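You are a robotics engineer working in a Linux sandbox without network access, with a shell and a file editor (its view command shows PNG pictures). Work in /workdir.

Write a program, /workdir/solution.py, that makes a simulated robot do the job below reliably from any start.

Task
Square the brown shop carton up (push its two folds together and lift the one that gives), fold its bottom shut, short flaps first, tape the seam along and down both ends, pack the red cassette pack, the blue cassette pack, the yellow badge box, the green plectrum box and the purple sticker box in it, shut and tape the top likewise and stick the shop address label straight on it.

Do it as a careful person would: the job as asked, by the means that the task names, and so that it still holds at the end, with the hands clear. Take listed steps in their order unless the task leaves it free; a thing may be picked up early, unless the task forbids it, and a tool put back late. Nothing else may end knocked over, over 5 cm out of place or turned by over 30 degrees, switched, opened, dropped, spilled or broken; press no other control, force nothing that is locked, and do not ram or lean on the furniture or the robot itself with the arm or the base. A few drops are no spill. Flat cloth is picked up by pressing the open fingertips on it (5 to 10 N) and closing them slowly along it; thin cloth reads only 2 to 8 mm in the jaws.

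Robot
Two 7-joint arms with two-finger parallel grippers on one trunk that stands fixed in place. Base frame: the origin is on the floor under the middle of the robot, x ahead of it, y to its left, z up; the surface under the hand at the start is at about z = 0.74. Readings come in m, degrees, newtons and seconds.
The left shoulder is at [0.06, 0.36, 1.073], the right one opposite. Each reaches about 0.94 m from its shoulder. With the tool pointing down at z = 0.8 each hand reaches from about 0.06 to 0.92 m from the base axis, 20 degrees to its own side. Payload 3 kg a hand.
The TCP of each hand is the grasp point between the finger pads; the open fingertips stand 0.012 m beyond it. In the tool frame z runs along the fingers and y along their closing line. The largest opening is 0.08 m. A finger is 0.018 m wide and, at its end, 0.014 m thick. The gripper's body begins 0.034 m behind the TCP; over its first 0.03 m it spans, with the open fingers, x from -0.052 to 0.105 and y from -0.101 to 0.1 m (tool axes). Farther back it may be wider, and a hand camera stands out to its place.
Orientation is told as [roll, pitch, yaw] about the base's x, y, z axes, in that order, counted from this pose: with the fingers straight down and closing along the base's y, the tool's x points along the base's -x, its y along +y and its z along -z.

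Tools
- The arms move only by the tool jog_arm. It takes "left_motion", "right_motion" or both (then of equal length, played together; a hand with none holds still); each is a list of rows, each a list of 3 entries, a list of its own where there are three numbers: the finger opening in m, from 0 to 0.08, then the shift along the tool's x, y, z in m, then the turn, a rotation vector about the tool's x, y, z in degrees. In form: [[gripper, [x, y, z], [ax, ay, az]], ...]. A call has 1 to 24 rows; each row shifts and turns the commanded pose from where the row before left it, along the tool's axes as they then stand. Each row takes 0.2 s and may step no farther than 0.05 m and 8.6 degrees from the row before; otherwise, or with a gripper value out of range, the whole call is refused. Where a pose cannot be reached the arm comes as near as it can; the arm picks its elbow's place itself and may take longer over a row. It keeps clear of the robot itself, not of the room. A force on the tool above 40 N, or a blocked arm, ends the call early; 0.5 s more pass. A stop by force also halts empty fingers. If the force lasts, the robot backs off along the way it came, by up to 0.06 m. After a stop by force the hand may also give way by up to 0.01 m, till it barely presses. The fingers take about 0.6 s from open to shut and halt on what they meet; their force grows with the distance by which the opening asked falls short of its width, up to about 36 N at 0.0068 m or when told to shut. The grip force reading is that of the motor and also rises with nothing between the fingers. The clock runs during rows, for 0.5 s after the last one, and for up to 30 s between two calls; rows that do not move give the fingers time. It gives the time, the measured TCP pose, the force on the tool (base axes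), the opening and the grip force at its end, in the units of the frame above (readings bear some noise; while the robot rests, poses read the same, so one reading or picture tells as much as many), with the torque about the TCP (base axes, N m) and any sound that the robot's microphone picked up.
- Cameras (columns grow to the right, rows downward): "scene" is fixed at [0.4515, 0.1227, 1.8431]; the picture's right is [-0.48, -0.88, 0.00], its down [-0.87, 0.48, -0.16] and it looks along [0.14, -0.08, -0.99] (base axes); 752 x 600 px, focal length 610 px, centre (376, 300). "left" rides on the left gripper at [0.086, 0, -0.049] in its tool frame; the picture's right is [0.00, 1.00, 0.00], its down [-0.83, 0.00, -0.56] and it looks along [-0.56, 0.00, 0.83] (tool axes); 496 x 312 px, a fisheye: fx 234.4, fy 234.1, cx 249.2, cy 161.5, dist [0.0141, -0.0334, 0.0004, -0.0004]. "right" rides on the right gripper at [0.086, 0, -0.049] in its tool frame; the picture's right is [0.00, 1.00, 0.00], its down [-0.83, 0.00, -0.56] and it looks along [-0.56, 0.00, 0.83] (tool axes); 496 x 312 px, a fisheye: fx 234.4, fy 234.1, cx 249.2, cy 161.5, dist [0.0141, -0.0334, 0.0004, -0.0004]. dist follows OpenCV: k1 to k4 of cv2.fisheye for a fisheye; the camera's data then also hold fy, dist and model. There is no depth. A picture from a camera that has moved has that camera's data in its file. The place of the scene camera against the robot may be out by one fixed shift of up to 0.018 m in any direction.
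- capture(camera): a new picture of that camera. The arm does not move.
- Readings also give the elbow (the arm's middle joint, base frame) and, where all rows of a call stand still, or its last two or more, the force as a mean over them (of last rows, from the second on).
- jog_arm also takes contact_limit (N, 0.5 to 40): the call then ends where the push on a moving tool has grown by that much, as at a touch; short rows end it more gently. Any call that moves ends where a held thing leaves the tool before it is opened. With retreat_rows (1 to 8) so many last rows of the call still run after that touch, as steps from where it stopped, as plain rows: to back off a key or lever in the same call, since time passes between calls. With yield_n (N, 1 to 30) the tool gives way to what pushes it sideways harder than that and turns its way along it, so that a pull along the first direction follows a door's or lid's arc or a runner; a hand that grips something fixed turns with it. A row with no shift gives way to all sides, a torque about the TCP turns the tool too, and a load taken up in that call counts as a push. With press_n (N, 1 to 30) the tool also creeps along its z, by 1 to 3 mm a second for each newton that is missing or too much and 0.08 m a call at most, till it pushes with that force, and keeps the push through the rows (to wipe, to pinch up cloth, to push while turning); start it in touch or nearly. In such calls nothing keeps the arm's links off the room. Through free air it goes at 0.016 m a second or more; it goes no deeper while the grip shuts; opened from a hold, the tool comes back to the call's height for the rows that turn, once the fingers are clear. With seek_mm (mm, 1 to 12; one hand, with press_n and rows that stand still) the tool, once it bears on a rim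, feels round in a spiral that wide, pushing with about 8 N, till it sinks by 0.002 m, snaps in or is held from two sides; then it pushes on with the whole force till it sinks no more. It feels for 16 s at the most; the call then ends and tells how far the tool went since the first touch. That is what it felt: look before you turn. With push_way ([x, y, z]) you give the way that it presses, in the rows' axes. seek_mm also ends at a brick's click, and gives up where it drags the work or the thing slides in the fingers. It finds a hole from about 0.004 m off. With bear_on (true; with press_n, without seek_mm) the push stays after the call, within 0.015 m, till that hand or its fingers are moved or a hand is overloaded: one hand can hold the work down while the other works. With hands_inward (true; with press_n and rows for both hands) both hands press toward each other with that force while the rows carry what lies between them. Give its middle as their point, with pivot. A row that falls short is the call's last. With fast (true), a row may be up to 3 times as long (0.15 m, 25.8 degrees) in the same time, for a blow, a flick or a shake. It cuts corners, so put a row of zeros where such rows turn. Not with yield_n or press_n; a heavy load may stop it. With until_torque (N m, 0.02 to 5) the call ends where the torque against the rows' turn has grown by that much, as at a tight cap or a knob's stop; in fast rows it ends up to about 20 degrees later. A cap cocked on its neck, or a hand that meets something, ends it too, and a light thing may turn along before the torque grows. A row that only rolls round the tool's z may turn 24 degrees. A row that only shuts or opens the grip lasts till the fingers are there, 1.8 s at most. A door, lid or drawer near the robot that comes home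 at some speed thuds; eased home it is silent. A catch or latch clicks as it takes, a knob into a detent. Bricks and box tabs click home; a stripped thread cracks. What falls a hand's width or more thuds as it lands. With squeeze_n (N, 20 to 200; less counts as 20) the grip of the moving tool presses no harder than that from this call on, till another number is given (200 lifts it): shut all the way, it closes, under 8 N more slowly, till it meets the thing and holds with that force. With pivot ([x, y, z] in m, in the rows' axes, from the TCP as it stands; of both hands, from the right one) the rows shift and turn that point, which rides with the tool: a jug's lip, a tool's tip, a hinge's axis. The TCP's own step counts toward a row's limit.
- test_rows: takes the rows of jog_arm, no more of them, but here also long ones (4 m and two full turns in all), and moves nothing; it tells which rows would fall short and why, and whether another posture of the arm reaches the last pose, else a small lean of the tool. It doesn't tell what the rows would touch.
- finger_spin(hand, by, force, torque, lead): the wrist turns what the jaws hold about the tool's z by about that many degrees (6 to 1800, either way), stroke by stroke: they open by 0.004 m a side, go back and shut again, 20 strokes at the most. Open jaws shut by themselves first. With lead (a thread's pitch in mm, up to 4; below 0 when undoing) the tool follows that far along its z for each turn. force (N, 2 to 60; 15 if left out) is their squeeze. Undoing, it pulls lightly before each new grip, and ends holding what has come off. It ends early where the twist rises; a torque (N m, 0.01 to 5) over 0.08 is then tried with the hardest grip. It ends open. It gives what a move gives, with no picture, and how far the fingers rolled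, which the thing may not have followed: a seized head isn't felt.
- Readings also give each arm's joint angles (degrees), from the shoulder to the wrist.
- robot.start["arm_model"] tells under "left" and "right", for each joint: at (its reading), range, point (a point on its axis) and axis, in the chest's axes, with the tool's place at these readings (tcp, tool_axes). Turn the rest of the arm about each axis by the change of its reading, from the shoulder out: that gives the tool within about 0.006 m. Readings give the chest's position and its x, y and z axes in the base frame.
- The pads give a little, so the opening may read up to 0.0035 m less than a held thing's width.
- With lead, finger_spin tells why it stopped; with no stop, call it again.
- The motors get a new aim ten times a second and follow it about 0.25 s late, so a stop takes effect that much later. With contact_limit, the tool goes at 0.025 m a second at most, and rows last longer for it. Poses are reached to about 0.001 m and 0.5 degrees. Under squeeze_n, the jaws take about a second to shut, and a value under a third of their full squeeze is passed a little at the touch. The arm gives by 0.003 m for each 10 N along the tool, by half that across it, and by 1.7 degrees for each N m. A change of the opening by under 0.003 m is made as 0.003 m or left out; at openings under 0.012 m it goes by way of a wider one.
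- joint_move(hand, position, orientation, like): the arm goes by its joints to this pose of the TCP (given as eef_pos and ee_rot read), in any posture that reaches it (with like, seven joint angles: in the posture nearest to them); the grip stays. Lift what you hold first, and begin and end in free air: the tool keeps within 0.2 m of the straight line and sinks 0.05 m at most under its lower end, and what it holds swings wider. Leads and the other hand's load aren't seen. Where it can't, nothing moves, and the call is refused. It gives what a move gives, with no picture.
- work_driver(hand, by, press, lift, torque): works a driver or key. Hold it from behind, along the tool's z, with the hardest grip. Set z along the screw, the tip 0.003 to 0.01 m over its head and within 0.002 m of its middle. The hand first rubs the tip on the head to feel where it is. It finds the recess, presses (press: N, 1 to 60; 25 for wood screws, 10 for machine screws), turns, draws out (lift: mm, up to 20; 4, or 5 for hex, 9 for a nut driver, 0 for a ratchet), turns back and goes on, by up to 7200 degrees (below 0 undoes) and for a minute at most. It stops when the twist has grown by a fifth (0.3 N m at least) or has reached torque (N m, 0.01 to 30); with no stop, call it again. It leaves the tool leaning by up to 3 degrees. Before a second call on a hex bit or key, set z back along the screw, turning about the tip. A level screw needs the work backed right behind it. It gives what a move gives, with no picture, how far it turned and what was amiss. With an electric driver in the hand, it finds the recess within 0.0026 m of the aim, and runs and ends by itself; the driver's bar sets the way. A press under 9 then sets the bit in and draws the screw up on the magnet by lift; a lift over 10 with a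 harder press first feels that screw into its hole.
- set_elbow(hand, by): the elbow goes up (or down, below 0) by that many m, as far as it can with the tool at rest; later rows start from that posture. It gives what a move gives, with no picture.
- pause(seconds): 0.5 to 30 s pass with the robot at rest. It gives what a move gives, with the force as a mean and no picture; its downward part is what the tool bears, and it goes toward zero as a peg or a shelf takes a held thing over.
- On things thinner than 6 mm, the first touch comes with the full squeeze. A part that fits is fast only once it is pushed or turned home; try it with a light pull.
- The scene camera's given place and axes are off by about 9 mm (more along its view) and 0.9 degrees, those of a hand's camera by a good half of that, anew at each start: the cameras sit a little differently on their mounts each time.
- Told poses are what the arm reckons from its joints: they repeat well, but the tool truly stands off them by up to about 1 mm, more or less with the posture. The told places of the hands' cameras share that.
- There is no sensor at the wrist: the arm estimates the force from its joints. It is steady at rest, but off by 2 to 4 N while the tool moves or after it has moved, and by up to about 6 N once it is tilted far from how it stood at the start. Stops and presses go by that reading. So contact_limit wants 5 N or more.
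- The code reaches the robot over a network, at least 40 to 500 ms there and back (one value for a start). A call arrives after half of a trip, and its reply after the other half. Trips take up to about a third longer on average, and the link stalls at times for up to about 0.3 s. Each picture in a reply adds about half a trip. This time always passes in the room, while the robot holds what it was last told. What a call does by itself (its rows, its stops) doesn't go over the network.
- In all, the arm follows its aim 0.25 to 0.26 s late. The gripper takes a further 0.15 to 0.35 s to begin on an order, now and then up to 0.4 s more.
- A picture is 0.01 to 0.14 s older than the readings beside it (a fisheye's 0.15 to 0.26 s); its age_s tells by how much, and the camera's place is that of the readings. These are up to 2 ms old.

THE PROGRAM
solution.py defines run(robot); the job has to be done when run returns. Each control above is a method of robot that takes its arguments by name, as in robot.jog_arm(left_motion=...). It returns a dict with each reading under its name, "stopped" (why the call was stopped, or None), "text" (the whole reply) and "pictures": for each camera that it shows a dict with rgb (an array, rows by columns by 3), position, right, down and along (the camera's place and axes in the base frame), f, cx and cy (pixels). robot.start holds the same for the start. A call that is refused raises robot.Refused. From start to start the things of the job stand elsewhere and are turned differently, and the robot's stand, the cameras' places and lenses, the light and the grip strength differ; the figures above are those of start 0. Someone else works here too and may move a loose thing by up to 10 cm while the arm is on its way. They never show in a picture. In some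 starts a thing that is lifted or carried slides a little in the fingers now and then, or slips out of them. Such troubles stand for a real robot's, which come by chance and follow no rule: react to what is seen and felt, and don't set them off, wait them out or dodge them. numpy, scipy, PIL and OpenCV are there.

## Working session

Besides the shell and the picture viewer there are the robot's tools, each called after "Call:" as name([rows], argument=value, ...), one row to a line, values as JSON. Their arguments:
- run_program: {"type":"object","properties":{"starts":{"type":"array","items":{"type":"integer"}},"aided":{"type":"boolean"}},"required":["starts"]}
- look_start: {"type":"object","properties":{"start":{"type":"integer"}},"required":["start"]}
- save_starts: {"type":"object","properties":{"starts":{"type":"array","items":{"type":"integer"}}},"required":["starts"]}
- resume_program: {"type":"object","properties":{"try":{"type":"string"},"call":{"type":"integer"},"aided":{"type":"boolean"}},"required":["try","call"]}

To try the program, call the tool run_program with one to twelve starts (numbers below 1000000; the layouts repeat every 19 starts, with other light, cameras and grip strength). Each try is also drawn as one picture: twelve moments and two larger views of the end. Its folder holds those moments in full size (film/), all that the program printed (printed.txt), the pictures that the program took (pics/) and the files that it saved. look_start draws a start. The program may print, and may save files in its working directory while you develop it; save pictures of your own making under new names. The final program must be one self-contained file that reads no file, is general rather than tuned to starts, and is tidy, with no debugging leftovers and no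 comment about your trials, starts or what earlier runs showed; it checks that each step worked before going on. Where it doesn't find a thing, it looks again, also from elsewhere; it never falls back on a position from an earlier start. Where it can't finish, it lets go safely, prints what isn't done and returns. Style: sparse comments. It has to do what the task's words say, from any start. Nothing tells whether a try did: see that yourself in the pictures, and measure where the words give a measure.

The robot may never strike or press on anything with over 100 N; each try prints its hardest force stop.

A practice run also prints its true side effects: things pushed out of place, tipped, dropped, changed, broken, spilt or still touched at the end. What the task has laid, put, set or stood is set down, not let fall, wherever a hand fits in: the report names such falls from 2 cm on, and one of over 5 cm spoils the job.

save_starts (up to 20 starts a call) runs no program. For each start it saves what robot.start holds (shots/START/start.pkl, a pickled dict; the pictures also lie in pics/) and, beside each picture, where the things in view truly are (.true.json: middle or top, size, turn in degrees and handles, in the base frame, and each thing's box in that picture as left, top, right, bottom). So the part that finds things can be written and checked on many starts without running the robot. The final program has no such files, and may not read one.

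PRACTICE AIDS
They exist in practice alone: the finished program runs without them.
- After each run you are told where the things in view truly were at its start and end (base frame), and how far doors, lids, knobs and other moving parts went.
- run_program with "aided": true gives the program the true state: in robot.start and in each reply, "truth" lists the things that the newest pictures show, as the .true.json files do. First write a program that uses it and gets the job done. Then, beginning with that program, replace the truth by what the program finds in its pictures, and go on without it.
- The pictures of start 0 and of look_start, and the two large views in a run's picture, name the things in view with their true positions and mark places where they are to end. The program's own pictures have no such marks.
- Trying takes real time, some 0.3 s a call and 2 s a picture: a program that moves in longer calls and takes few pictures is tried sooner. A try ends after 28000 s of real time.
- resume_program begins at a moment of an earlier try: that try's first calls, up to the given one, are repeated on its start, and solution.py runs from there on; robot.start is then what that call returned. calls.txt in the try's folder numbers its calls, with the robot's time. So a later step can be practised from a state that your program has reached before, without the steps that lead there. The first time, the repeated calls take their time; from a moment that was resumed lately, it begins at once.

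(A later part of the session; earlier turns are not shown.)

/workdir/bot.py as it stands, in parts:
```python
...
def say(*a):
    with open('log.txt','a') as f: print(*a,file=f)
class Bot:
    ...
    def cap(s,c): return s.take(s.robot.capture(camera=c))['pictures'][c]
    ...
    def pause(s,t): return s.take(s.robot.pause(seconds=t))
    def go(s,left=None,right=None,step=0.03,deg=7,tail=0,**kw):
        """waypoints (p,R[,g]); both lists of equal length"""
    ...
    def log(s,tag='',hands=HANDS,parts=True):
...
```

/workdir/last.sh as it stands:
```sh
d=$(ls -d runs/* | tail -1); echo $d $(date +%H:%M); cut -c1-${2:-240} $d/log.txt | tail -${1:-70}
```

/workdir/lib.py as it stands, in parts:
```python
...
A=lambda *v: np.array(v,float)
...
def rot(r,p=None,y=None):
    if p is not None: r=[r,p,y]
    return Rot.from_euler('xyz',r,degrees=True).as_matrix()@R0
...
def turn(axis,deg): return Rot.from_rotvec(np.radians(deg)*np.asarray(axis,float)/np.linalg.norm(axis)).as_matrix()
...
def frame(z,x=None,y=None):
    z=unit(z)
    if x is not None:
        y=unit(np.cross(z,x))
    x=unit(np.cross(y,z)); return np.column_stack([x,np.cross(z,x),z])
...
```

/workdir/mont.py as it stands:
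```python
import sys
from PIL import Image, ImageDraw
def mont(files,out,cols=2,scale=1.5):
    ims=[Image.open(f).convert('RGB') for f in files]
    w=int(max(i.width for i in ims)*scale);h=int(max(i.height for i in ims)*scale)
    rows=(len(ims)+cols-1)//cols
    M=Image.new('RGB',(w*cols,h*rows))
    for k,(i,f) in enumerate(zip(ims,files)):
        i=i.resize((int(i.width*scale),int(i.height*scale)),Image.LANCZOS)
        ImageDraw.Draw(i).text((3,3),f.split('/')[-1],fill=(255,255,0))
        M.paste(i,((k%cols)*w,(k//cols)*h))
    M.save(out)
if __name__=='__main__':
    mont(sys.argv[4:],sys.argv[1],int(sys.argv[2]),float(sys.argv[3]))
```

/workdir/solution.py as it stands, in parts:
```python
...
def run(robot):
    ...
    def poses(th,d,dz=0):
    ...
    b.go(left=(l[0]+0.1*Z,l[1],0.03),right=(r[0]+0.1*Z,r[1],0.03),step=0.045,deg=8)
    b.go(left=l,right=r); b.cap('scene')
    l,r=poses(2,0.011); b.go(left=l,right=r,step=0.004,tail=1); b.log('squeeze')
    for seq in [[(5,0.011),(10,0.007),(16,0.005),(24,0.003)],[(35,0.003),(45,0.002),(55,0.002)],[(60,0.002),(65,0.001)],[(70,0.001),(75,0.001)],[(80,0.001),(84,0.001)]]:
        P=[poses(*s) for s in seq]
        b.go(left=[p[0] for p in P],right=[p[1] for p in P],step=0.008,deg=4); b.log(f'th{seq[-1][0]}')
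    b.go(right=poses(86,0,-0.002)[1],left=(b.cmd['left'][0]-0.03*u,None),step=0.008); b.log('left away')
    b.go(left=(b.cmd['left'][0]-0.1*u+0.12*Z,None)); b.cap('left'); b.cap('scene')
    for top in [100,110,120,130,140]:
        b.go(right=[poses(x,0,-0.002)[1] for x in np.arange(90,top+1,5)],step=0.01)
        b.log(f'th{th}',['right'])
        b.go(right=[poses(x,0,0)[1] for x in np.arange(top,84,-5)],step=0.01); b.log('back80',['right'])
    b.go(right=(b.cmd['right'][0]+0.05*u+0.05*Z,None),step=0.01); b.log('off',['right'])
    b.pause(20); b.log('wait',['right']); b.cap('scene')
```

```bash
cd /workdir; sed -i "s/b.log(f'th{th}',\['right'\])/b.log(f'th{top}',['right'])/" solution.py; python -c "
import json
d=json.load(open('shots/17/pics/000_scene.true.json'))
for t in (d if isinstance(d,list) else d.get('things',d)): print(t)
" | cut -c1-420
```

```text
{'name': 'brown shop carton', 'centre': [0.472, 0.066, 0.742], 'size': [0.22, 0.096, 0.004], 'yaw': -92.0, 'tilt': 0, 'foot_top_z': [0.74, 0.743]}
{'name': 'red cassette pack', 'centre': [0.381, 0.33, 0.775], 'size': [0.109, 0.051, 0.07], 'yaw': -93.0, 'tilt': 0, 'foot_top_z': [0.74, 0.81], 'box': [204, 209, 244, 276]}
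{'name': 'brown shop carton inside', 'top': [0.43, 0.068, 0.823], 'size': [0.208, 0.148], 'yaw': -92.0}
{'name': 'blue cassette pack', 'centre': [0.549, 0.438, 0.775], 'size': [0.109, 0.051, 0.07], 'yaw': 129.0, 'tilt': 0, 'foot_top_z': [0.74, 0.81], 'box': [267, 169, 328, 223]}
{'name': 'yellow badge box', 'centre': [0.57, 0.323, 0.757], 'size': [0.07, 0.046, 0.034], 'yaw': 136.0, 'tilt': 0, 'foot_top_z': [0.74, 0.774], 'box': [302, 216, 346, 251]}
{'name': 'green plectrum box', 'centre': [0.79, -0.01, 0.753], 'size': [0.056, 0.04, 0.026], 'yaw': 125.0, 'tilt': 0, 'foot_top_z': [0.74, 0.766], 'box': [485, 301, 527, 337]}
{'name': 'purple sticker box', 'centre': [0.768, -0.171, 0.755], 'size': [0.06, 0.044, 0.03], 'yaw': -30.0, 'tilt': 0, 'foot_top_z': [0.74, 0.77], 'box': [518, 367, 561, 406]}
{'name': 'shop address label', 'centre': [0.677, 0.302, 0.815], 'size': [0.076, 0.114, 0.0], 'yaw': -74.0, 'tilt': 0, 'foot_top_z': [0.814, 0.816], 'box': [346, 193, 418, 223]}
{'name': 'brown shop carton back top flap', 'centre': [0.555, -0.097, 0.751], 'handles': [[0.587, -0.098, 0.751]], 'moves': 'turns', 'axis': [0.04, 1.0, 0.0], 'pivot': [0.514, -0.095, 0.751], 'now': 0.0, 'shut_open': [90.0, 0.0], 'box': [347, 336, 440, 445]}
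{'name': 'brown shop carton back wall', 'centre': [0.466, -0.094, 0.751], 'moves': 'turns', 'axis': [-1.0, 0.04, 0.0], 'pivot': [0.462, -0.204, 0.749], 'now': 178.0, 'shut_open': [90.0, 0.0], 'box': [287, 345, 387, 462]}
{'name': 'brown shop carton right top flap', 'centre': [0.55, -0.127, 0.745], 'handles': [[0.582, -0.128, 0.745]], 'moves': 'turns', 'axis': [-0.04, -1.0, 0.03], 'pivot': [0.509, -0.125, 0.745], 'now': -0.0, 'shut_open': [90.0, 0.0], 'box': [387, 434, 437, 447]}
{'name': 'brown shop carton right wall', 'centre': [0.465, -0.124, 0.745], 'moves': 'turns', 'axis': [-1.0, 0.04, 0.0], 'pivot': [0.468, -0.044, 0.743], 'now': 2.0, 'shut_open': [90.0, 0.0], 'box': [322, 448, 385, 463]}
{'name': 'brown shop carton front top flap', 'centre': [0.561, 0.063, 0.742], 'handles': [[0.593, 0.062, 0.742]], 'moves': 'turns', 'axis': [-0.04, -1.0, 0.0], 'pivot': [0.52, 0.064, 0.742], 'now': 0.0, 'shut_open': [90.0, 0.0], 'box': [347, 283, 393, 346]}
{'name': 'brown shop carton left top flap', 'centre': [0.558, 0.093, 0.748], 'handles': [[0.59, 0.092, 0.748]], 'moves': 'turns', 'axis': [0.04, 1.0, -0.03], 'pivot': [0.517, 0.095, 0.748], 'now': 0.0, 'shut_open': [90.0, 0.0], 'box': [321, 282, 391, 345]}
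{'name': 'brown shop carton left wall', 'centre': [0.473, 0.096, 0.748], 'moves': 'turns', 'axis': [-1.0, 0.04, 0.0], 'pivot': [0.47, 0.016, 0.749], 'now': 2.0, 'shut_open': [90.0, 0.0], 'box': [270, 289, 343, 356]}
{'name': 'brown shop carton back bottom flap', 'centre': [0.377, -0.09, 0.751], 'handles': [[0.344, -0.125, 0.751]], 'moves': 'turns', 'axis': [-0.04, -1.0, 0.0], 'pivot': [0.418, -0.092, 0.751], 'now': 0.0, 'shut_open': [90.0, 0.0], 'box': [237, 358, 319, 474]}
```

Call:
run_program(starts=[17], aided=true)

```text
start 17: the program ran to its end; ended at 81 s after 28 calls; force stops 0; side effects: none; picture: runs/014_start17/film.png
truly, at the start (base frame, m): brown shop carton middle [0.472, 0.066, 0.742], turned -92.0 degrees; red cassette pack middle [0.381, 0.33, 0.775], turned -93.0 degrees; brown shop carton inside top [0.43, 0.068, 0.823], turned -92.0 degrees; blue cassette pack middle [0.549, 0.438, 0.775], turned 129.0 degrees; yellow badge box middle [0.57, 0.323, 0.757], turned 136.0 degrees; green plectrum box middle [0.79, -0.01, 0.753], turned 125.0 degrees; purple sticker box middle [0.768, -0.171, 0.755], turned -30.0 degrees; shop address label middle [0.677, 0.302, 0.815], turned -74.0 degrees; brown shop carton back top flap middle [0.555, -0.097, 0.751], turned to 0.0 degrees (shut 90.0, open 0.0); brown shop carton back wall middle [0.466, -0.094, 0.751], turned to 178.0 degrees (shut 90.0, open 0.0); brown shop carton right top flap middle [0.55, -0.127, 0.745], turned to -0.0 degrees (shut 90.0, open 0.0); brown shop carton right wall middle [0.465, -0.124, 0.745], turned to 2.0 degrees (shut 90.0, open 0.0); brown shop carton front top flap middle [0.561, 0.063, 0.742], turned to 0.0 degrees (shut 90.0, open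 0.0); brown shop carton left top flap middle [0.558, 0.093, 0.748], turned to 0.0 degrees (shut 90.0, open 0.0); brown shop carton left wall middle [0.473, 0.096, 0.748], turned to 2.0 degrees (shut 90.0, open 0.0); brown shop carton back bottom flap middle [0.377, -0.09, 0.751], turned to 0.0 degrees (shut 90.0, open 0.0)
truly, at the end (base frame, m): red cassette pack middle [0.381, 0.33, 0.775], turned -93.0 degrees; green plectrum box middle [0.79, -0.01, 0.753], turned 125.0 degrees; purple sticker box middle [0.768, -0.171, 0.755], turned -30.0 degrees; shop address label middle [0.677, 0.302, 0.815], turned -74.0 degrees; brown shop carton back wall middle [0.463, -0.169, 0.836], turned to 145.7 degrees (shut 90.0, open 0.0); brown shop carton back top flap middle [0.552, -0.173, 0.836], turned to 0.0 degrees (shut 90.0, open 0.0); brown shop carton back bottom flap middle [0.374, -0.166, 0.836], turned to 0.0 degrees (shut 90.0, open 0.0); brown shop carton right wall middle [0.461, -0.215, 0.787], turned to 34.3 degrees (shut 90.0, open 0.0); brown shop carton left wall middle [0.471, 0.008, 0.79], turned to 34.3 degrees (shut 90.0, open 0.0); brown shop carton right top flap middle [0.546, -0.218, 0.787], turned to -0.0 degrees (shut 90.0, open 0.0); brown shop carton right bottom flap middle [0.376, -0.211, 0.787], turned to -0.0 degrees (shut 90.0, open 0.0); brown shop carton left bottom flap middle [0.386, 0.011, 0.79], turned to 0.0 degrees (shut 90.0, open 0.0); brown shop carton left top flap middle [0.556, 0.004, 0.79], turned to 0.0 degrees (shut 90.0, open 0.0); brown shop carton front bottom flap middle [0.38, -0.034, 0.742], turned to 0.1 degrees (shut 90.0, open 0.0); brown shop carton front top flap middle [0.558, -0.041, 0.742], turned to 0.1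 degrees (shut 90.0, open 0.0); label feeder middle [0.702, 0.31, 0.777], turned -74.0 degrees
truly, parts that move: brown shop carton back top flap turns from 90 (shut) to 0 (open) degrees: 0 at the start, 0 to 0 on the way, 0 at the end; brown shop carton back wall turns from 90 (shut) to 0 (open) degrees: 178 at the start, 82.7 to 178 on the way, 145.7 at the end; brown shop carton right top flap turns from 90 (shut) to 0 (open) degrees: -0 at the start, -0 to -0 on the way, -0 at the end; brown shop carton right wall turns from 90 (shut) to 0 (open) degrees: 2 at the start, 2 to 97.3 on the way, 34.3 at the end; brown shop carton front top flap turns from 90 (shut) to 0 (open) degrees: 0 at the start, 0 to 0.1 on the way, 0.1 at the end; brown shop carton left top flap turns from 90 (shut) to 0 (open) degrees: 0 at the start, 0 to 0 on the way, 0 at the end; brown shop carton left wall turns from 90 (shut) to 0 (open) degrees: 2 at the start, 2 to 97.3 on the way, 34.3 at the end; brown shop carton back bottom flap turns from 90 (shut) to 0 (open) degrees: 0 at the start, 0 to 0 on the way, 0 at the end
```

```bash
cd /workdir; ./last.sh
```

```text
runs/014_start17 22:12
[ 0.  0. -1.] [-0.01607619 -0.46036184 -0.88758579] [-0.02424323 -0.6942352  -0.7193398 ]
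8.9 squeeze |L 476,185,753 F1,25,3 w30 |R 462,-212,754 F-3,-28,5 w31 | BT0 BW178 FB0 FT0 LB0 LT0 LW2 RB-0 in[0.429, 0.068, 0.824] -92.0
11.3 th24 |L 475,173,755 F0,6,-0 w30 |R 462,-212,813 F-0,-7,1 w30 | BT0 BW156 FB0 FT0 LB0 LT0 LW24 RB-0 in[0.429, 0.055, 0.824] -92.0
14.0 th55 |L 473,121,757 F-1,2,1 w30 |R 463,-210,883 F-2,-2,-1 w30 | BB0 BT0 BW123 FT0 LB0 LT0 LW57 RB-0 in[0.427, -0.002, 0.826] -92.0
15.4 th65 |L 473,98,758 F-1,2,1 w30 |R 463,-210,898 F-1,-2,-2 w30 | BB0 BT0 BW113 FT0 LB0 LT0 LW67 RB-0 in[0.426, -0.026, 0.828] -92.0
16.9 th75 |L 472,74,758 F-1,3,0 w30 |R 463,-208,908 F-2,-2,-0 w30 | BB0 BT0 BW103 FT0 LB0 LT0 LW77 RB-0 in[0.425, -0.052, 0.829] -92.0
18.2 th84 |L 471,52,758 F-3,4,-1 w30 |R 463,-208,916 F-2,-4,7 w30 | BB0 BT0 BW95 FT0 LB0 LT0 LW85 RB-0 in[0.425, -0.075, 0.829] -92.0
20.4 left away |L 473,79,758 F-1,1,1 w30 |R 463,-204,915 F-3,-4,10 w30 | BB0 BT0 BW98 FT0 LB0 LT0 LW82 RB-0 in[0.425, -0.068, 0.823] -92.0
25.1 th100 |R 465,-162,914 F-1,1,12 w30 | BB0 BT0 BW83 LT0 LW97 RB-0 RT-0 RW97 in[0.425, -0.067, 0.823] -92.0
27.1 back80 |R 462,-206,913 F0,0,-1 w30 | BB0 BT0 BW125 LB0 LW55 RB-0 RT-0 RW55 in[0.427, -0.036, 0.823] -92.0
29.7 th110 |R 465,-137,902 F0,0,-2 w30 | BB0 BT0 BW145 LT0 LW35 RB-0 RT-0 RW35 in[0.427, -0.036, 0.823] -92.0
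32.5 back80 |R 462,-206,913 F-0,1,-0 w30 | BB0 BT0 BW145 LB0 LW35 RB-0 RT-0 RW35 in[0.427, -0.036, 0.823] -92.0
35.9 th120 |R 466,-112,890 F-1,-1,-0 w30 | BB0 BT0 BW145 LT0 LW35 RB-0 RT-0 RW35 in[0.427, -0.036, 0.823] -92.0
39.5 back80 |R 462,-206,913 F-1,1,-1 w30 | BB0 BT0 BW145 LB0 LW35 RB-0 RT-0 RW35 in[0.427, -0.036, 0.823] -92.0
43.7 th130 |R 466,-89,873 F0,1,-0 w30 | BB0 BT0 BW145 FB0 LB0 LT0 LW35 RW35 in[0.427, -0.036, 0.823] -92.0
48.1 back80 |R 463,-206,912 F-1,1,-0 w30 | BB0 BT0 BW145 LB0 LW35 RB-0 RT-0 RW35 in[0.427, -0.036, 0.823] -92.0
53.1 th140 |R 467,-70,853 F1,1,-0 w30 | BB0 BT0 BW146 FB0 FT0 LB0 LT0 LW34 in[0.427, -0.036, 0.823] -92.0
58.3 back80 |R 462,-206,912 F-0,2,-2 w30 | BB0 BT0 BW146 LB0 LW34 RB-0 RT-0 RW34 in[0.427, -0.036, 0.823] -92.0
60.5 off |R 460,-256,962 F-2,2,-0 w30 | BB0 BT0 BW146 LB0 LW34 RB-0 RT-0 RW34 in[0.427, -0.036, 0.823] -92.0
81.1 wait |R 460,-256,962 F-2,2,-0 w30 | BB0 BT0 BW146 LB0 LW34 RB-0 RT-0 RW34 in[0.427, -0.036, 0.823] -92.0
```

```bash
cd /workdir; python - <<'E'
s=open('solution.py').read()
i=s.index("    for top in [100")
s=s[:i]+'''    for top in [135,150,165]:
        for a in range(90,top,15):
            b.go(right=[poses(x,0,-0.002)[1] for x in np.arange(a+5,a+16,5)],step=0.01)
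            b.log(f'th{a+15}',['right'])
        for a in range(top,90,-15):
            b.go(right=[poses(x,0,-0.002)[1] for x in np.arange(a-5,a-16,-5)],step=0.01)
            b.log(f'back{a-15}',['right'])
    b.go(right=(b.cmd['right'][0]+0.05*u+0.05*Z,None),step=0.01); b.log('off',['right'])
    b.pause(20); b.log('wait',['right']); b.cap('scene')
'''
open('solution.py','w').write(s)
E
```

```text
(no output)
```

Call:
run_program(starts=[17], aided=true)

```text
start 17: the program ran to its end; ended at 85 s after 42 calls; force stops 6, the hardest at 64 N; side effects: none; picture: runs/015_start17/film.png
truly, at the start (base frame, m): brown shop carton middle [0.472, 0.066, 0.742], turned -92.0 degrees; red cassette pack middle [0.381, 0.33, 0.775], turned -93.0 degrees; brown shop carton inside top [0.43, 0.068, 0.823], turned -92.0 degrees; blue cassette pack middle [0.549, 0.438, 0.775], turned 129.0 degrees; yellow badge box middle [0.57, 0.323, 0.757], turned 136.0 degrees; green plectrum box middle [0.79, -0.01, 0.753], turned 125.0 degrees; purple sticker box middle [0.768, -0.171, 0.755], turned -30.0 degrees; shop address label middle [0.677, 0.302, 0.815], turned -74.0 degrees; brown shop carton back top flap middle [0.555, -0.097, 0.751], turned to 0.0 degrees (shut 90.0, open 0.0); brown shop carton back wall middle [0.466, -0.094, 0.751], turned to 178.0 degrees (shut 90.0, open 0.0); brown shop carton right top flap middle [0.55, -0.127, 0.745], turned to -0.0 degrees (shut 90.0, open 0.0); brown shop carton right wall middle [0.465, -0.124, 0.745], turned to 2.0 degrees (shut 90.0, open 0.0); brown shop carton front top flap middle [0.561, 0.063, 0.742], turned to 0.0 degrees (shut 90.0, open 0.0); brown shop carton left top flap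 middle [0.558, 0.093, 0.748], turned to 0.0 degrees (shut 90.0, open 0.0); brown shop carton left wall middle [0.473, 0.096, 0.748], turned to 2.0 degrees (shut 90.0, open 0.0); brown shop carton back bottom flap middle [0.377, -0.09, 0.751], turned to 0.0 degrees (shut 90.0, open 0.0)
truly, at the end (base frame, m): brown shop carton middle [0.465, -0.078, 0.742], turned -92.0 degrees; red cassette pack middle [0.381, 0.33, 0.775], turned -93.0 degrees; green plectrum box middle [0.79, -0.01, 0.753], turned 125.0 degrees; purple sticker box middle [0.768, -0.171, 0.755], turned -30.0 degrees; shop address label middle [0.677, 0.302, 0.815], turned -74.0 degrees; brown shop carton right wall middle [0.462, -0.187, 0.824], turned to 91.4 degrees (shut 90.0, open 0.0); brown shop carton left wall middle [0.468, 0.036, 0.824], turned to 91.4 degrees (shut 90.0, open 0.0); brown shop carton right top flap middle [0.547, -0.19, 0.824], turned to 0.0 degrees (shut 90.0, open 0.0); brown shop carton right bottom flap middle [0.377, -0.185, 0.824], turned to 0.0 degrees (shut 90.0, open 0.0); brown shop carton left top flap middle [0.553, 0.034, 0.824], turned to 0.0 degrees (shut 90.0, open 0.0); brown shop carton back wall middle [0.465, -0.074, 0.905], turned to 88.6 degrees (shut 90.0, open 0.0); brown shop carton left bottom flap middle [0.383, 0.039, 0.824], turned to 0.0 degrees (shut 90.0, open 0.0); brown shop carton back top flap middle [0.554, -0.076, 0.905], turned to 0.0 degrees (shut 90.0, open 0.0); brown shop carton back bottom flap middle [0.376, -0.071, 0.905], turned to 0.0 degrees (shut 90.0, open 0.0); label feeder middle [0.702, 0.31, 0.777], turned -74.0 degrees; brown shop carton front top flap middle [0.554, -0.08, 0.742], turned to 0.1 degrees (shut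 90.0, open 0.0)
truly, parts that move: brown shop carton back top flap turns from 90 (shut) to 0 (open) degrees: 0 at the start, 0 to 0 on the way, 0 at the end; brown shop carton back wall turns from 90 (shut) to 0 (open) degrees: 178 at the start, 45 to 178 on the way, 88.6 at the end; brown shop carton right top flap turns from 90 (shut) to 0 (open) degrees: -0 at the start, -0 to -0 on the way, 0 at the end; brown shop carton right wall turns from 90 (shut) to 0 (open) degrees: 2 at the start, 2 to 135 on the way, 91.4 at the end; brown shop carton front top flap turns from 90 (shut) to 0 (open) degrees: 0 at the start, 0 to 0.1 on the way, 0.1 at the end; brown shop carton left top flap turns from 90 (shut) to 0 (open) degrees: 0 at the start, 0 to 0 on the way, 0 at the end; brown shop carton left wall turns from 90 (shut) to 0 (open) degrees: 2 at the start, 2 to 135 on the way, 91.4 at the end; brown shop carton back bottom flap turns from 90 (shut) to 0 (open) degrees: 0 at the start, 0 to 0 on the way, 0 at the end
```

```bash
cd /workdir; ./last.sh 28
```

```text
runs/015_start17 22:15
31.5 back105 |R 464,-150,907 F-1,2,3 w30 | BB0 BT0 BW73 LB0 LW107 RB-0 RT-0 RW107 in[0.425, -0.079, 0.823] -92.0
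33.3 back90 |R 463,-191,914 F-1,3,5 w30 | BB0 BT0 BW87 LB0 LW93 RB-0 RT-0 RW93 in[0.425, -0.079, 0.823] -92.0
35.1 th105 |R 464,-150,907 F-2,2,2 w30 | BB0 BT0 BW73 LB0 LW107 RB-0 RT-0 RW107 in[0.425, -0.079, 0.823] -92.0
36.9 th120 |R 466,-112,890 F-1,-1,1 w30 | BB0 BT0 BW57 LB0 LW123 RB-0 RT-0 RW123 in[0.425, -0.079, 0.823] -92.0
38.7 th135 |R 468,-79,867 F-1,-4,11 w30 | BB0 BW45 LB0 LT0 LW135 RB-0 RT-0 RW135 in[0.427, -0.075, 0.823] -92.0
   STOP stopped in row 4 (right hand): the force on the tool passed its limit at 53 N (the readings are from after the
39.9 th150 |R 471,-71,867 F-3,-1,2 w30 | BB0 BW45 LB0 LT0 LW135 RB-0 RT-0 RW135 in[0.429, -0.066, 0.824] -92.0
   STOP stopped in row 3 (right hand): the force on the tool passed its limit at 62 N (the readings are from after the
41.1 back135 |R 472,-67,867 F-0,-2,3 w30 | BB0 BW45 LB0 LT0 LW135 RB-0 RT-0 RW135 in[0.43, -0.062, 0.823] -92.0
43.1 back120 |R 466,-112,891 F-0,1,2 w30 | BB0 BT0 BW58 LT0 LW122 RB0 RT0 RW122 in[0.426, -0.077, 0.823] -92.0
44.9 back105 |R 465,-149,907 F-2,2,4 w30 | BB0 BT0 BW72 LT0 LW108 RB0 RT0 RW108 in[0.425, -0.077, 0.824] -92.0
46.7 back90 |R 463,-191,914 F-2,1,4 w30 | BB0 BT0 BW88 LT0 LW92 RB0 RT0 RW92 in[0.425, -0.077, 0.823] -92.0
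48.5 th105 |R 464,-149,908 F-2,1,3 w30 | BB0 BT0 BW72 LT0 LW108 RB0 RT0 RW108 in[0.425, -0.077, 0.824] -92.0
50.3 th120 |R 466,-111,890 F0,0,1 w30 | BB0 BT0 BW57 LT0 LW123 RB0 RT0 RW123 in[0.425, -0.077, 0.823] -92.0
52.1 th135 |R 468,-78,867 F-0,-4,10 w30 | BB0 BW45 LB0 LT0 LW135 RB0 RT0 RW135 in[0.426, -0.073, 0.823] -92.0
   STOP stopped in row 4 (right hand): the force on the tool passed its limit at 50 N (the readings are from after the
53.3 th150 |R 471,-68,867 F1,3,3 w30 | BT0 BW45 LB0 LT0 LW135 RB0 RT0 RW135 in[0.428, -0.062, 0.823] -92.0
   STOP stopped in row 3 (right hand): the force on the tool passed its limit at 64 N (the readings are from after the
54.4 th165 |R 472,-65,867 F-0,1,1 w30 | BT0 BW45 LB0 LT0 LW135 RB0 RT0 RW135 in[0.429, -0.058, 0.823] -92.0
   STOP stopped in row 3 (right hand): the force on the tool passed its limit at 64 N (the readings are from after the
55.5 back150 |R 473,-64,865 F-2,-0,6 w30 | BT0 BW45 LB0 LT0 LW135 RB0 RT0 RW135 in[0.43, -0.057, 0.824] -92.0
   STOP stopped in row 3 (right hand): the force on the tool passed its limit at 48 N (the readings are from after the
56.6 back135 |R 474,-64,865 F-0,0,6 w30 | BT0 BW45 LB0 LT0 LW135 RB0 RT0 RW135 in[0.43, -0.057, 0.823] -92.0
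58.6 back120 |R 465,-111,890 F-0,1,0 w30 | BB0 BT0 BW57 LT0 LW123 RB0 RT0 RW123 in[0.423, -0.076, 0.823] -92.0
60.5 back105 |R 464,-148,907 F-1,4,3 w30 | BB0 BT0 BW72 LT0 LW108 RB0 RT0 RW108 in[0.423, -0.076, 0.823] -92.0
62.2 back90 |R 463,-190,914 F-2,2,6 w30 | BB0 BT0 BW87 LT0 LW93 RB0 RT0 RW93 in[0.423, -0.077, 0.823] -92.0
64.4 off |R 460,-240,963 F1,0,-1 w30 | BB0 BW89 LB0 LT0 LW91 RB0 RT0 RW91 in[0.423, -0.077, 0.823] -92.0
85.0 wait |R 461,-239,963 F1,0,-1 w30 | BT0 BW89 LB0 LT0 LW91 RB0 RT0 RW91 in[0.423, -0.077, 0.823] -92.0
```

```bash
cd /workdir; ./last.sh 60 | head -24
```

```text
runs/015_start17 22:15
[ 0.  0. -1.] [-0.01607619 -0.46036184 -0.88758579] [-0.02424323 -0.6942352  -0.7193398 ]
8.8 squeeze |L 476,185,753 F1,27,4 w30 |R 462,-212,754 F-2,-27,3 w30 | BT0 BW178 FB0 FT0 LB0 LT0 LW2 RB-0 in[0.43, 0.068, 0.824] -92.0
11.2 th24 |L 475,173,754 F0,7,0 w30 |R 462,-212,813 F0,-8,0 w30 | BB0 BT0 BW156 FB0 LB0 LT0 LW24 RB-0 in[0.429, 0.055, 0.824] -92.0
13.8 th55 |L 473,120,756 F-1,2,1 w30 |R 462,-210,883 F-2,-3,0 w30 | BB0 BT0 BW124 FB0 LB0 LT0 LW56 RB-0 in[0.428, -0.001, 0.826] -92.0
15.2 th65 |L 473,98,757 F-1,1,0 w30 |R 462,-209,898 F-2,-4,-1 w30 | BB0 BT0 BW113 FB0 LB0 LT0 LW67 RB-0 in[0.427, -0.026, 0.827] -92.0
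16.6 th75 |L 472,74,758 F0,2,0 w30 |R 463,-208,908 F-1,-4,0 w30 | BB0 BT0 BW103 FB0 LB0 LT0 LW77 RB-0 in[0.426, -0.052, 0.829] -92.0
18.0 th84 |L 471,51,758 F-2,4,-2 w30 |R 463,-208,916 F-2,-4,6 w30 | BB0 BT0 BW95 FB0 LB0 LT0 LW85 RB-0 in[0.426, -0.076, 0.829] -92.0
20.2 left away |L 472,80,758 F-1,0,3 w30 |R 463,-203,916 F-2,-4,12 w30 | BB0 BT0 BW97 FB0 LB0 LT0 LW83 RB-0 in[0.426, -0.071, 0.823] -92.0
24.3 th105 |R 465,-148,910 F0,1,11 w30 | BB0 BT0 BW76 LB0 LW104 RB-0 RT-0 RW104 in[0.426, -0.069, 0.823] -92.0
26.1 th120 |R 466,-109,893 F-1,4,7 w30 | BB0 BW61 LB0 LT0 LW119 RB-0 RT-0 RW119 in[0.426, -0.069, 0.823] -92.0
27.9 th135 |R 467,-79,867 F-1,-4,10 w30 | BB0 BW45 LB0 LT0 LW135 RB-0 RT-0 RW135 in[0.426, -0.074, 0.823] -92.0
29.7 back120 |R 466,-112,891 F0,1,-1 w30 | BB0 BT0 BW58 LB0 LW122 RB-0 RT-0 RW122 in[0.425, -0.079, 0.823] -92.0
31.5 back105 |R 464,-150,907 F-1,2,3 w30 | BB0 BT0 BW73 LB0 LW107 RB-0 RT-0 RW107 in[0.425, -0.079, 0.823] -92.0
33.3 back90 |R 463,-191,914 F-1,3,5 w30 | BB0 BT0 BW87 LB0 LW93 RB-0 RT-0 RW93 in[0.425, -0.079, 0.823] -92.0
35.1 th105 |R 464,-150,907 F-2,2,2 w30 | BB0 BT0 BW73 LB0 LW107 RB-0 RT-0 RW107 in[0.425, -0.079, 0.823] -92.0
36.9 th120 |R 466,-112,890 F-1,-1,1 w30 | BB0 BT0 BW57 LB0 LW123 RB-0 RT-0 RW123 in[0.425, -0.079, 0.823] -92.0
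38.7 th135 |R 468,-79,867 F-1,-4,11 w30 | BB0 BW45 LB0 LT0 LW135 RB-0 RT-0 RW135 in[0.427, -0.075, 0.823] -92.0
   STOP stopped in row 4 (right hand): the force on the tool passed its limit at 53 N (the readings are from after the
39.9 th150 |R 471,-71,867 F-3,-1,2 w30 | BB0 BW45 LB0 LT0 LW135 RB-0 RT-0 RW135 in[0.429, -0.066, 0.824] -92.0
   STOP stopped in row 3 (right hand): the force on the tool passed its limit at 62 N (the readings are from after the
41.1 back135 |R 472,-67,867 F-0,-2,3 w30 | BB0 BW45 LB0 LT0 LW135 RB-0 RT-0 RW135 in[0.43, -0.062, 0.823] -92.0
43.1 back120 |R 466,-112,891 F-0,1,2 w30 | BB0 BT0 BW58 LT0 LW122 RB0 RT0 RW122 in[0.426, -0.077, 0.823] -92.0
44.9 back105 |R 465,-149,907 F-2,2,4 w30 | BB0 BT0 BW72 LT0 LW108 RB0 RT0 RW108 in[0.425, -0.077, 0.824] -92.0
```

View /workdir/runs/015_start17/film.png

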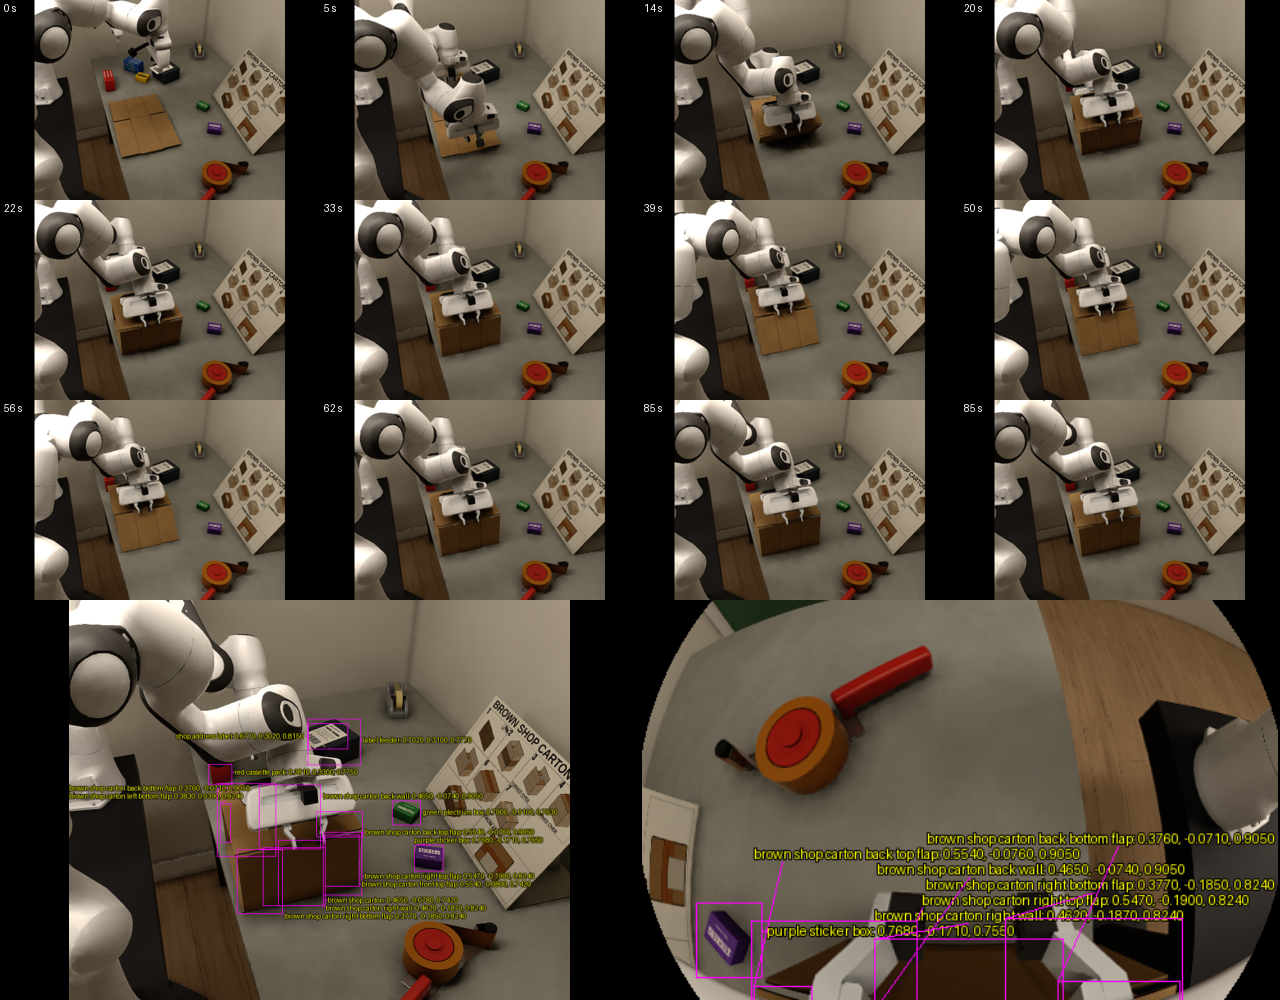

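```bash
cd /workdir; python -c "
import json,glob
for f in glob.glob('shots/17/pics/*.true.json'):
  d=json.load(open(f))
  for t in (d if isinstance(d,list) else d.get('things',d)):
    if 'gun' in t['name'] or 'tape' in t['name']: print(f,t)
"; ls runs; ls v | head -50
cat > solution.py <<'E'
import sys; sys.path.insert(0,'/workdir')
from bot import *
def run(robot):
    b=Bot(robot)
    b.go(left=(A(0.48,0.2,1.0),rot(0,10,0)),right=(A(0.42,-0.4,1.0),rot(0,20,0)),step=0.045);b.cap('right')
    t=b.T['red tape gun']; say(t); a=np.radians(t['yaw']); s=A(np.cos(a),np.sin(a),0); l=np.cross(Z,s); c=A(*t['centre']); c[2]=0.74
    G=c-0.034*s-0.017*l+0.029*Z; R=frame(-Z,x=-s)
    b.go(right=[(G+0.1*Z,R,0.04),(G,R)]); b.go(right=(G,R,0.0),tail=8); b.log('grip',['right'],False)
    b.go(right=(G+0.25*Z,R),step=0.02); b.log('up',['right'],False)
    ROL=A(-0.1755,-0.0335,0.003)
    def pose(P,ang):
        R=turn(Y,-(ang-90))@frame(Y,x=Z)
        return P-R@ROL,R
    say(R@ROL, 0.1755*s-0.0335*l)
    P0=A(0.66,-0.33,0.752)
    b.go(right=pose(P0+0.1*Z,90),step=0.02,deg=5); b.log('vert',['right'],False)
    Rl=frame(A(0,-0.75,-0.66),x=Z)
    b.go(left=(A(0.56,-0.12,0.85),frame(A(0,-1,-0.25),x=Z)),step=0.04); b.cap('left'); say(b.T['red tape gun'])
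    b.go(right=pose(P0+0.012*Z,90),step=0.02); b.cap('left'); b.log('near',['right'],False)
    for dz in [0.004,0.0,-0.002]:
        b.go(right=pose(P0+dz*Z,90),tail=2); b.log(f'dz{dz}',['right'],False)
    b.cap('left')
    for i in range(1,7):
        b.go(right=pose(P0-0.002*Z-0.025*i*X,90),step=0.008,tail=2); b.log(f'run{i}',['right'],False); say(b.r['right_wrist_torque'],b.T['red tape gun'])
        if i%2==0: b.cap('left')
    P=P0-0.002*Z-0.15*X
    for ang in [105,120,130,140,150]:
        b.go(right=pose(P,ang),step=0.01,deg=3,tail=2); b.log(f'ang{ang}',['right'],False); say(b.r['right_wrist_torque']); b.cap('left')
    b.go(right=pose(P+0.03*Z,150),step=0.005,tail=2); b.log('lift',['right'],False); b.cap('left')
    b.go(right=pose(P+0.08*Z,150),step=0.005,tail=2); b.log('lift',['right'],False); b.cap('left')
    say(b.T.keys())
E
```

```text
002_start4
003_start4
004_start0
005_start4
006_start4
007_start17
008_start17
009_start4
010_start18
011_start17
012_start17
013_start17
014_start17
015_start17
a.png
b.png
m0.png
m12.png
m16.png
m4.png
m8.png
```

```bash
cd /workdir; head -8 solution.py; ls runs | tail -2
```

```text
import sys; sys.path.insert(0,'/workdir')
from bot import *
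def run(robot):
    b=Bot(robot)
    b.go(left=(A(0.48,0.2,1.0),rot(0,10,0)),right=(A(0.42,-0.4,1.0),rot(0,20,0)),step=0.045);b.cap('right')
    t=b.T['red tape gun']; say(t); a=np.radians(t['yaw']); s=A(np.cos(a),np.sin(a),0); l=np.cross(Z,s); c=A(*t['centre']); c[2]=0.74
    G=c-0.034*s-0.017*l+0.029*Z; R=frame(-Z,x=-s)
    b.go(right=[(G+0.1*Z,R,0.04),(G,R)]); b.go(right=(G,R,0.0),tail=8); b.log('grip',['right'],False)
014_start17
015_start17
```

Call:
run_program(starts=[17], aided=true)

```text
start 17: the program ran to its end; ended at 56 s after 38 calls; force stops 0; side effects: shop gun is still touched; picture: runs/016_start17/film.png
truly, at the start (base frame, m): brown shop carton middle [0.472, 0.066, 0.742], turned -92.0 degrees; red cassette pack middle [0.381, 0.33, 0.775], turned -93.0 degrees; brown shop carton inside top [0.43, 0.068, 0.823], turned -92.0 degrees; blue cassette pack middle [0.549, 0.438, 0.775], turned 129.0 degrees; yellow badge box middle [0.57, 0.323, 0.757], turned 136.0 degrees; green plectrum box middle [0.79, -0.01, 0.753], turned 125.0 degrees; purple sticker box middle [0.768, -0.171, 0.755], turned -30.0 degrees; shop address label middle [0.677, 0.302, 0.815], turned -74.0 degrees; brown shop carton back top flap middle [0.555, -0.097, 0.751], turned to 0.0 degrees (shut 90.0, open 0.0); brown shop carton back wall middle [0.466, -0.094, 0.751], turned to 178.0 degrees (shut 90.0, open 0.0); brown shop carton right top flap middle [0.55, -0.127, 0.745], turned to -0.0 degrees (shut 90.0, open 0.0); brown shop carton right wall middle [0.465, -0.124, 0.745], turned to 2.0 degrees (shut 90.0, open 0.0); brown shop carton front top flap middle [0.561, 0.063, 0.742], turned to 0.0 degrees (shut 90.0, open 0.0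); brown shop carton left top flap middle [0.558, 0.093, 0.748], turned to 0.0 degrees (shut 90.0, open 0.0); brown shop carton left wall middle [0.473, 0.096, 0.748], turned to 2.0 degrees (shut 90.0, open 0.0); brown shop carton back bottom flap middle [0.377, -0.09, 0.751], turned to 0.0 degrees (shut 90.0, open 0.0)
truly, at the end (base frame, m): red cassette pack middle [0.381, 0.33, 0.775], turned -93.0 degrees; blue cassette pack middle [0.549, 0.438, 0.775], turned 129.0 degrees; yellow badge box middle [0.57, 0.323, 0.757], turned 136.0 degrees; green plectrum box middle [0.79, -0.01, 0.753], turned 125.0 degrees; purple sticker box middle [0.768, -0.171, 0.755], turned -30.0 degrees; red tape gun middle [0.414, -0.332, 0.945], turned 0.0 degrees; brown shop carton back top flap middle [0.555, -0.097, 0.751], turned to 0.0 degrees (shut 90.0, open 0.0); brown shop carton back wall middle [0.466, -0.094, 0.751], turned to 178.0 degrees (shut 90.0, open 0.0); brown shop carton right wall middle [0.465, -0.124, 0.745], turned to 2.0 degrees (shut 90.0, open 0.0); brown shop carton right bottom flap middle [0.38, -0.121, 0.745], turned to -0.0 degrees (shut 90.0, open 0.0); brown shop carton back bottom flap middle [0.377, -0.09, 0.751], turned to 0.0 degrees (shut 90.0, open 0.0); brown shop carton left top flap middle [0.558, 0.093, 0.748], turned to 0.0 degrees (shut 90.0, open 0.0); brown shop carton left wall middle [0.473, 0.096, 0.748], turned to 2.0 degrees (shut 90.0, open 0.0); brown shop carton front bottom flap middle [0.383, 0.069, 0.742], turned to 0.0 degrees (shut 90.0, open 0.0); brown shop carton left bottom flap middle [0.388, 0.099, 0.748], turned to 0.0 degrees (shut 90.0, open 0.0); carton leaflet middle [0.965, -0.149, 0.873], turned -94.0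 degrees
truly, parts that move: brown shop carton back top flap turns from 90 (shut) to 0 (open) degrees: 0 at the start, 0 to 0 on the way, 0 at the end; brown shop carton back wall turns from 90 (shut) to 0 (open) degrees: 178 at the start, 178 to 178 on the way, 178 at the end; brown shop carton right top flap turns from 90 (shut) to 0 (open) degrees: -0 at the start, -0 to -0 on the way, -0 at the end; brown shop carton right wall turns from 90 (shut) to 0 (open) degrees: 2 at the start, 2 to 2 on the way, 2 at the end; brown shop carton front top flap turns from 90 (shut) to 0 (open) degrees: 0 at the start, 0 to 0 on the way, 0 at the end; brown shop carton left top flap turns from 90 (shut) to 0 (open) degrees: 0 at the start, 0 to 0 on the way, 0 at the end; brown shop carton left wall turns from 90 (shut) to 0 (open) degrees: 2 at the start, 2 to 2 on the way, 2 at the end; brown shop carton back bottom flap turns from 90 (shut) to 0 (open) degrees: 0 at the start, 0 to 0 on the way, 0 at the end
```

```bash
cd /workdir; ./last.sh 60 200
```

```text
runs/016_start17 22:27
{'name': 'red tape gun', 'centre': [0.621, -0.437, 0.769], 'size': [0.307, 0.125, 0.058], 'yaw': 29.0, 'tilt': 0, 'foot_top_z': [0.74, 0.798], 'handles': [[0.548, -0.498, 0.769]]}
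9.9 grip |R 600,-469,770 F-1,-0,0 w22
13.1 up |R 599,-469,1018 F-1,0,-4 w22
[ 0.16973688  0.05578433 -0.003     ] [0.16973688 0.05578433 0.        ]
19.9 vert |R 694,-334,1027 F1,-1,-2 w22
{'name': 'red tape gun', 'centre': [0.711, -0.333, 0.994], 'size': [0.307, 0.125, 0.058], 'yaw': 78.0, 'tilt': 90, 'foot_top_z': [0.84, 1.147], 'handles': [[0.694, -0.334, 1.087]]}
25.4 near |R 694,-334,940 F1,-0,-2 w22
26.7 dz0.004 |R 694,-334,932 F2,-1,-2 w22
27.9 dz0.0 |R 694,-334,928 F2,-1,-2 w22
29.1 dz-0.002 |R 694,-333,928 F2,-0,5 w22
31.1 run1 |R 669,-333,927 F2,0,6 w22
[-0.08, -0.13, 0.41] {'name': 'red tape gun', 'centre': [0.686, -0.332, 0.894], 'size': [0.307, 0.125, 0.058], 'yaw': 105.0, 'tilt': 90, 'foot_top_z': [0.74, 1.047], 'handles': [[0.669, -0.333, 0.987]
32.8 run2 |R 644,-333,927 F3,-1,6 w22
[0.07, -0.15, 0.43] {'name': 'red tape gun', 'centre': [0.662, -0.332, 0.893], 'size': [0.307, 0.125, 0.058], 'yaw': 121.0, 'tilt': 90, 'foot_top_z': [0.74, 1.047], 'handles': [[0.645, -0.333, 0.987]]
34.8 run3 |R 620,-334,927 F2,-2,4 w22
[0.11, -0.31, 0.25] {'name': 'red tape gun', 'centre': [0.637, -0.333, 0.893], 'size': [0.307, 0.125, 0.058], 'yaw': 114.0, 'tilt': 90, 'foot_top_z': [0.74, 1.047], 'handles': [[0.62, -0.333, 0.987]]}
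36.6 run4 |R 595,-333,927 F2,-3,4 w22
[0.32, 0.02, 0.28] {'name': 'red tape gun', 'centre': [0.612, -0.332, 0.893], 'size': [0.307, 0.125, 0.058], 'yaw': 168.0, 'tilt': 90, 'foot_top_z': [0.74, 1.047], 'handles': [[0.595, -0.332, 0.987]]}
38.5 run5 |R 570,-333,927 F2,-2,5 w22
[-0.06, -0.19, 0.3] {'name': 'red tape gun', 'centre': [0.587, -0.332, 0.893], 'size': [0.307, 0.125, 0.058], 'yaw': 172.0, 'tilt': 90, 'foot_top_z': [0.74, 1.047], 'handles': [[0.57, -0.332, 0.987]]}
40.3 run6 |R 545,-333,927 F2,-1,6 w22
[0.13, -0.47, 0.54] {'name': 'red tape gun', 'centre': [0.562, -0.332, 0.893], 'size': [0.307, 0.125, 0.058], 'yaw': 162.0, 'tilt': 90, 'foot_top_z': [0.74, 1.047], 'handles': [[0.545, -0.332, 0.987]]
42.4 ang105 |R 498,-333,930 F1,-0,5 w22
[0.23, -0.21, 0.39]
44.6 ang120 |R 453,-333,920 F2,-1,2 w22
[0.25, -0.48, 0.38]
46.5 ang130 |R 424,-333,907 F1,-0,2 w22
[0.2, -0.5, 0.44]
48.4 ang140 |R 398,-333,889 F1,-1,3 w22
[0.06, -0.85, 0.36]
50.4 ang150 |R 376,-333,868 F2,-2,3 w22
[0.15, -0.82, 0.37]
52.7 lift |R 376,-333,897 F2,-2,-3 w22
55.8 lift |R 376,-333,947 F1,-3,-2 w22
dict_keys(['carton', 'red cassette pack', 'inside', 'blue cassette pack', 'yellow badge box', 'green plectrum box', 'purple sticker box', 'shop address label', 'back top flap', 'back wall', 'right top
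```

```bash
cd /workdir; ls runs/016_start17/pics/*.png; python mont.py v/a.png 3 1 $(ls runs/016_start17/pics/*left.png | tail -12)
```

```text
runs/016_start17/pics/000_left.png
runs/016_start17/pics/000_right.png
runs/016_start17/pics/000_scene.png
runs/016_start17/pics/002_right.png
runs/016_start17/pics/012_left.png
runs/016_start17/pics/015_left.png
runs/016_start17/pics/019_left.png
runs/016_start17/pics/023_left.png
runs/016_start17/pics/027_left.png
runs/016_start17/pics/030_left.png
runs/016_start17/pics/033_left.png
runs/016_start17/pics/035_left.png
runs/016_start17/pics/037_left.png
runs/016_start17/pics/040_left.png
runs/016_start17/pics/042_left.png
runs/016_start17/pics/044_left.png
runs/016_start17/pics/047_left.png
```

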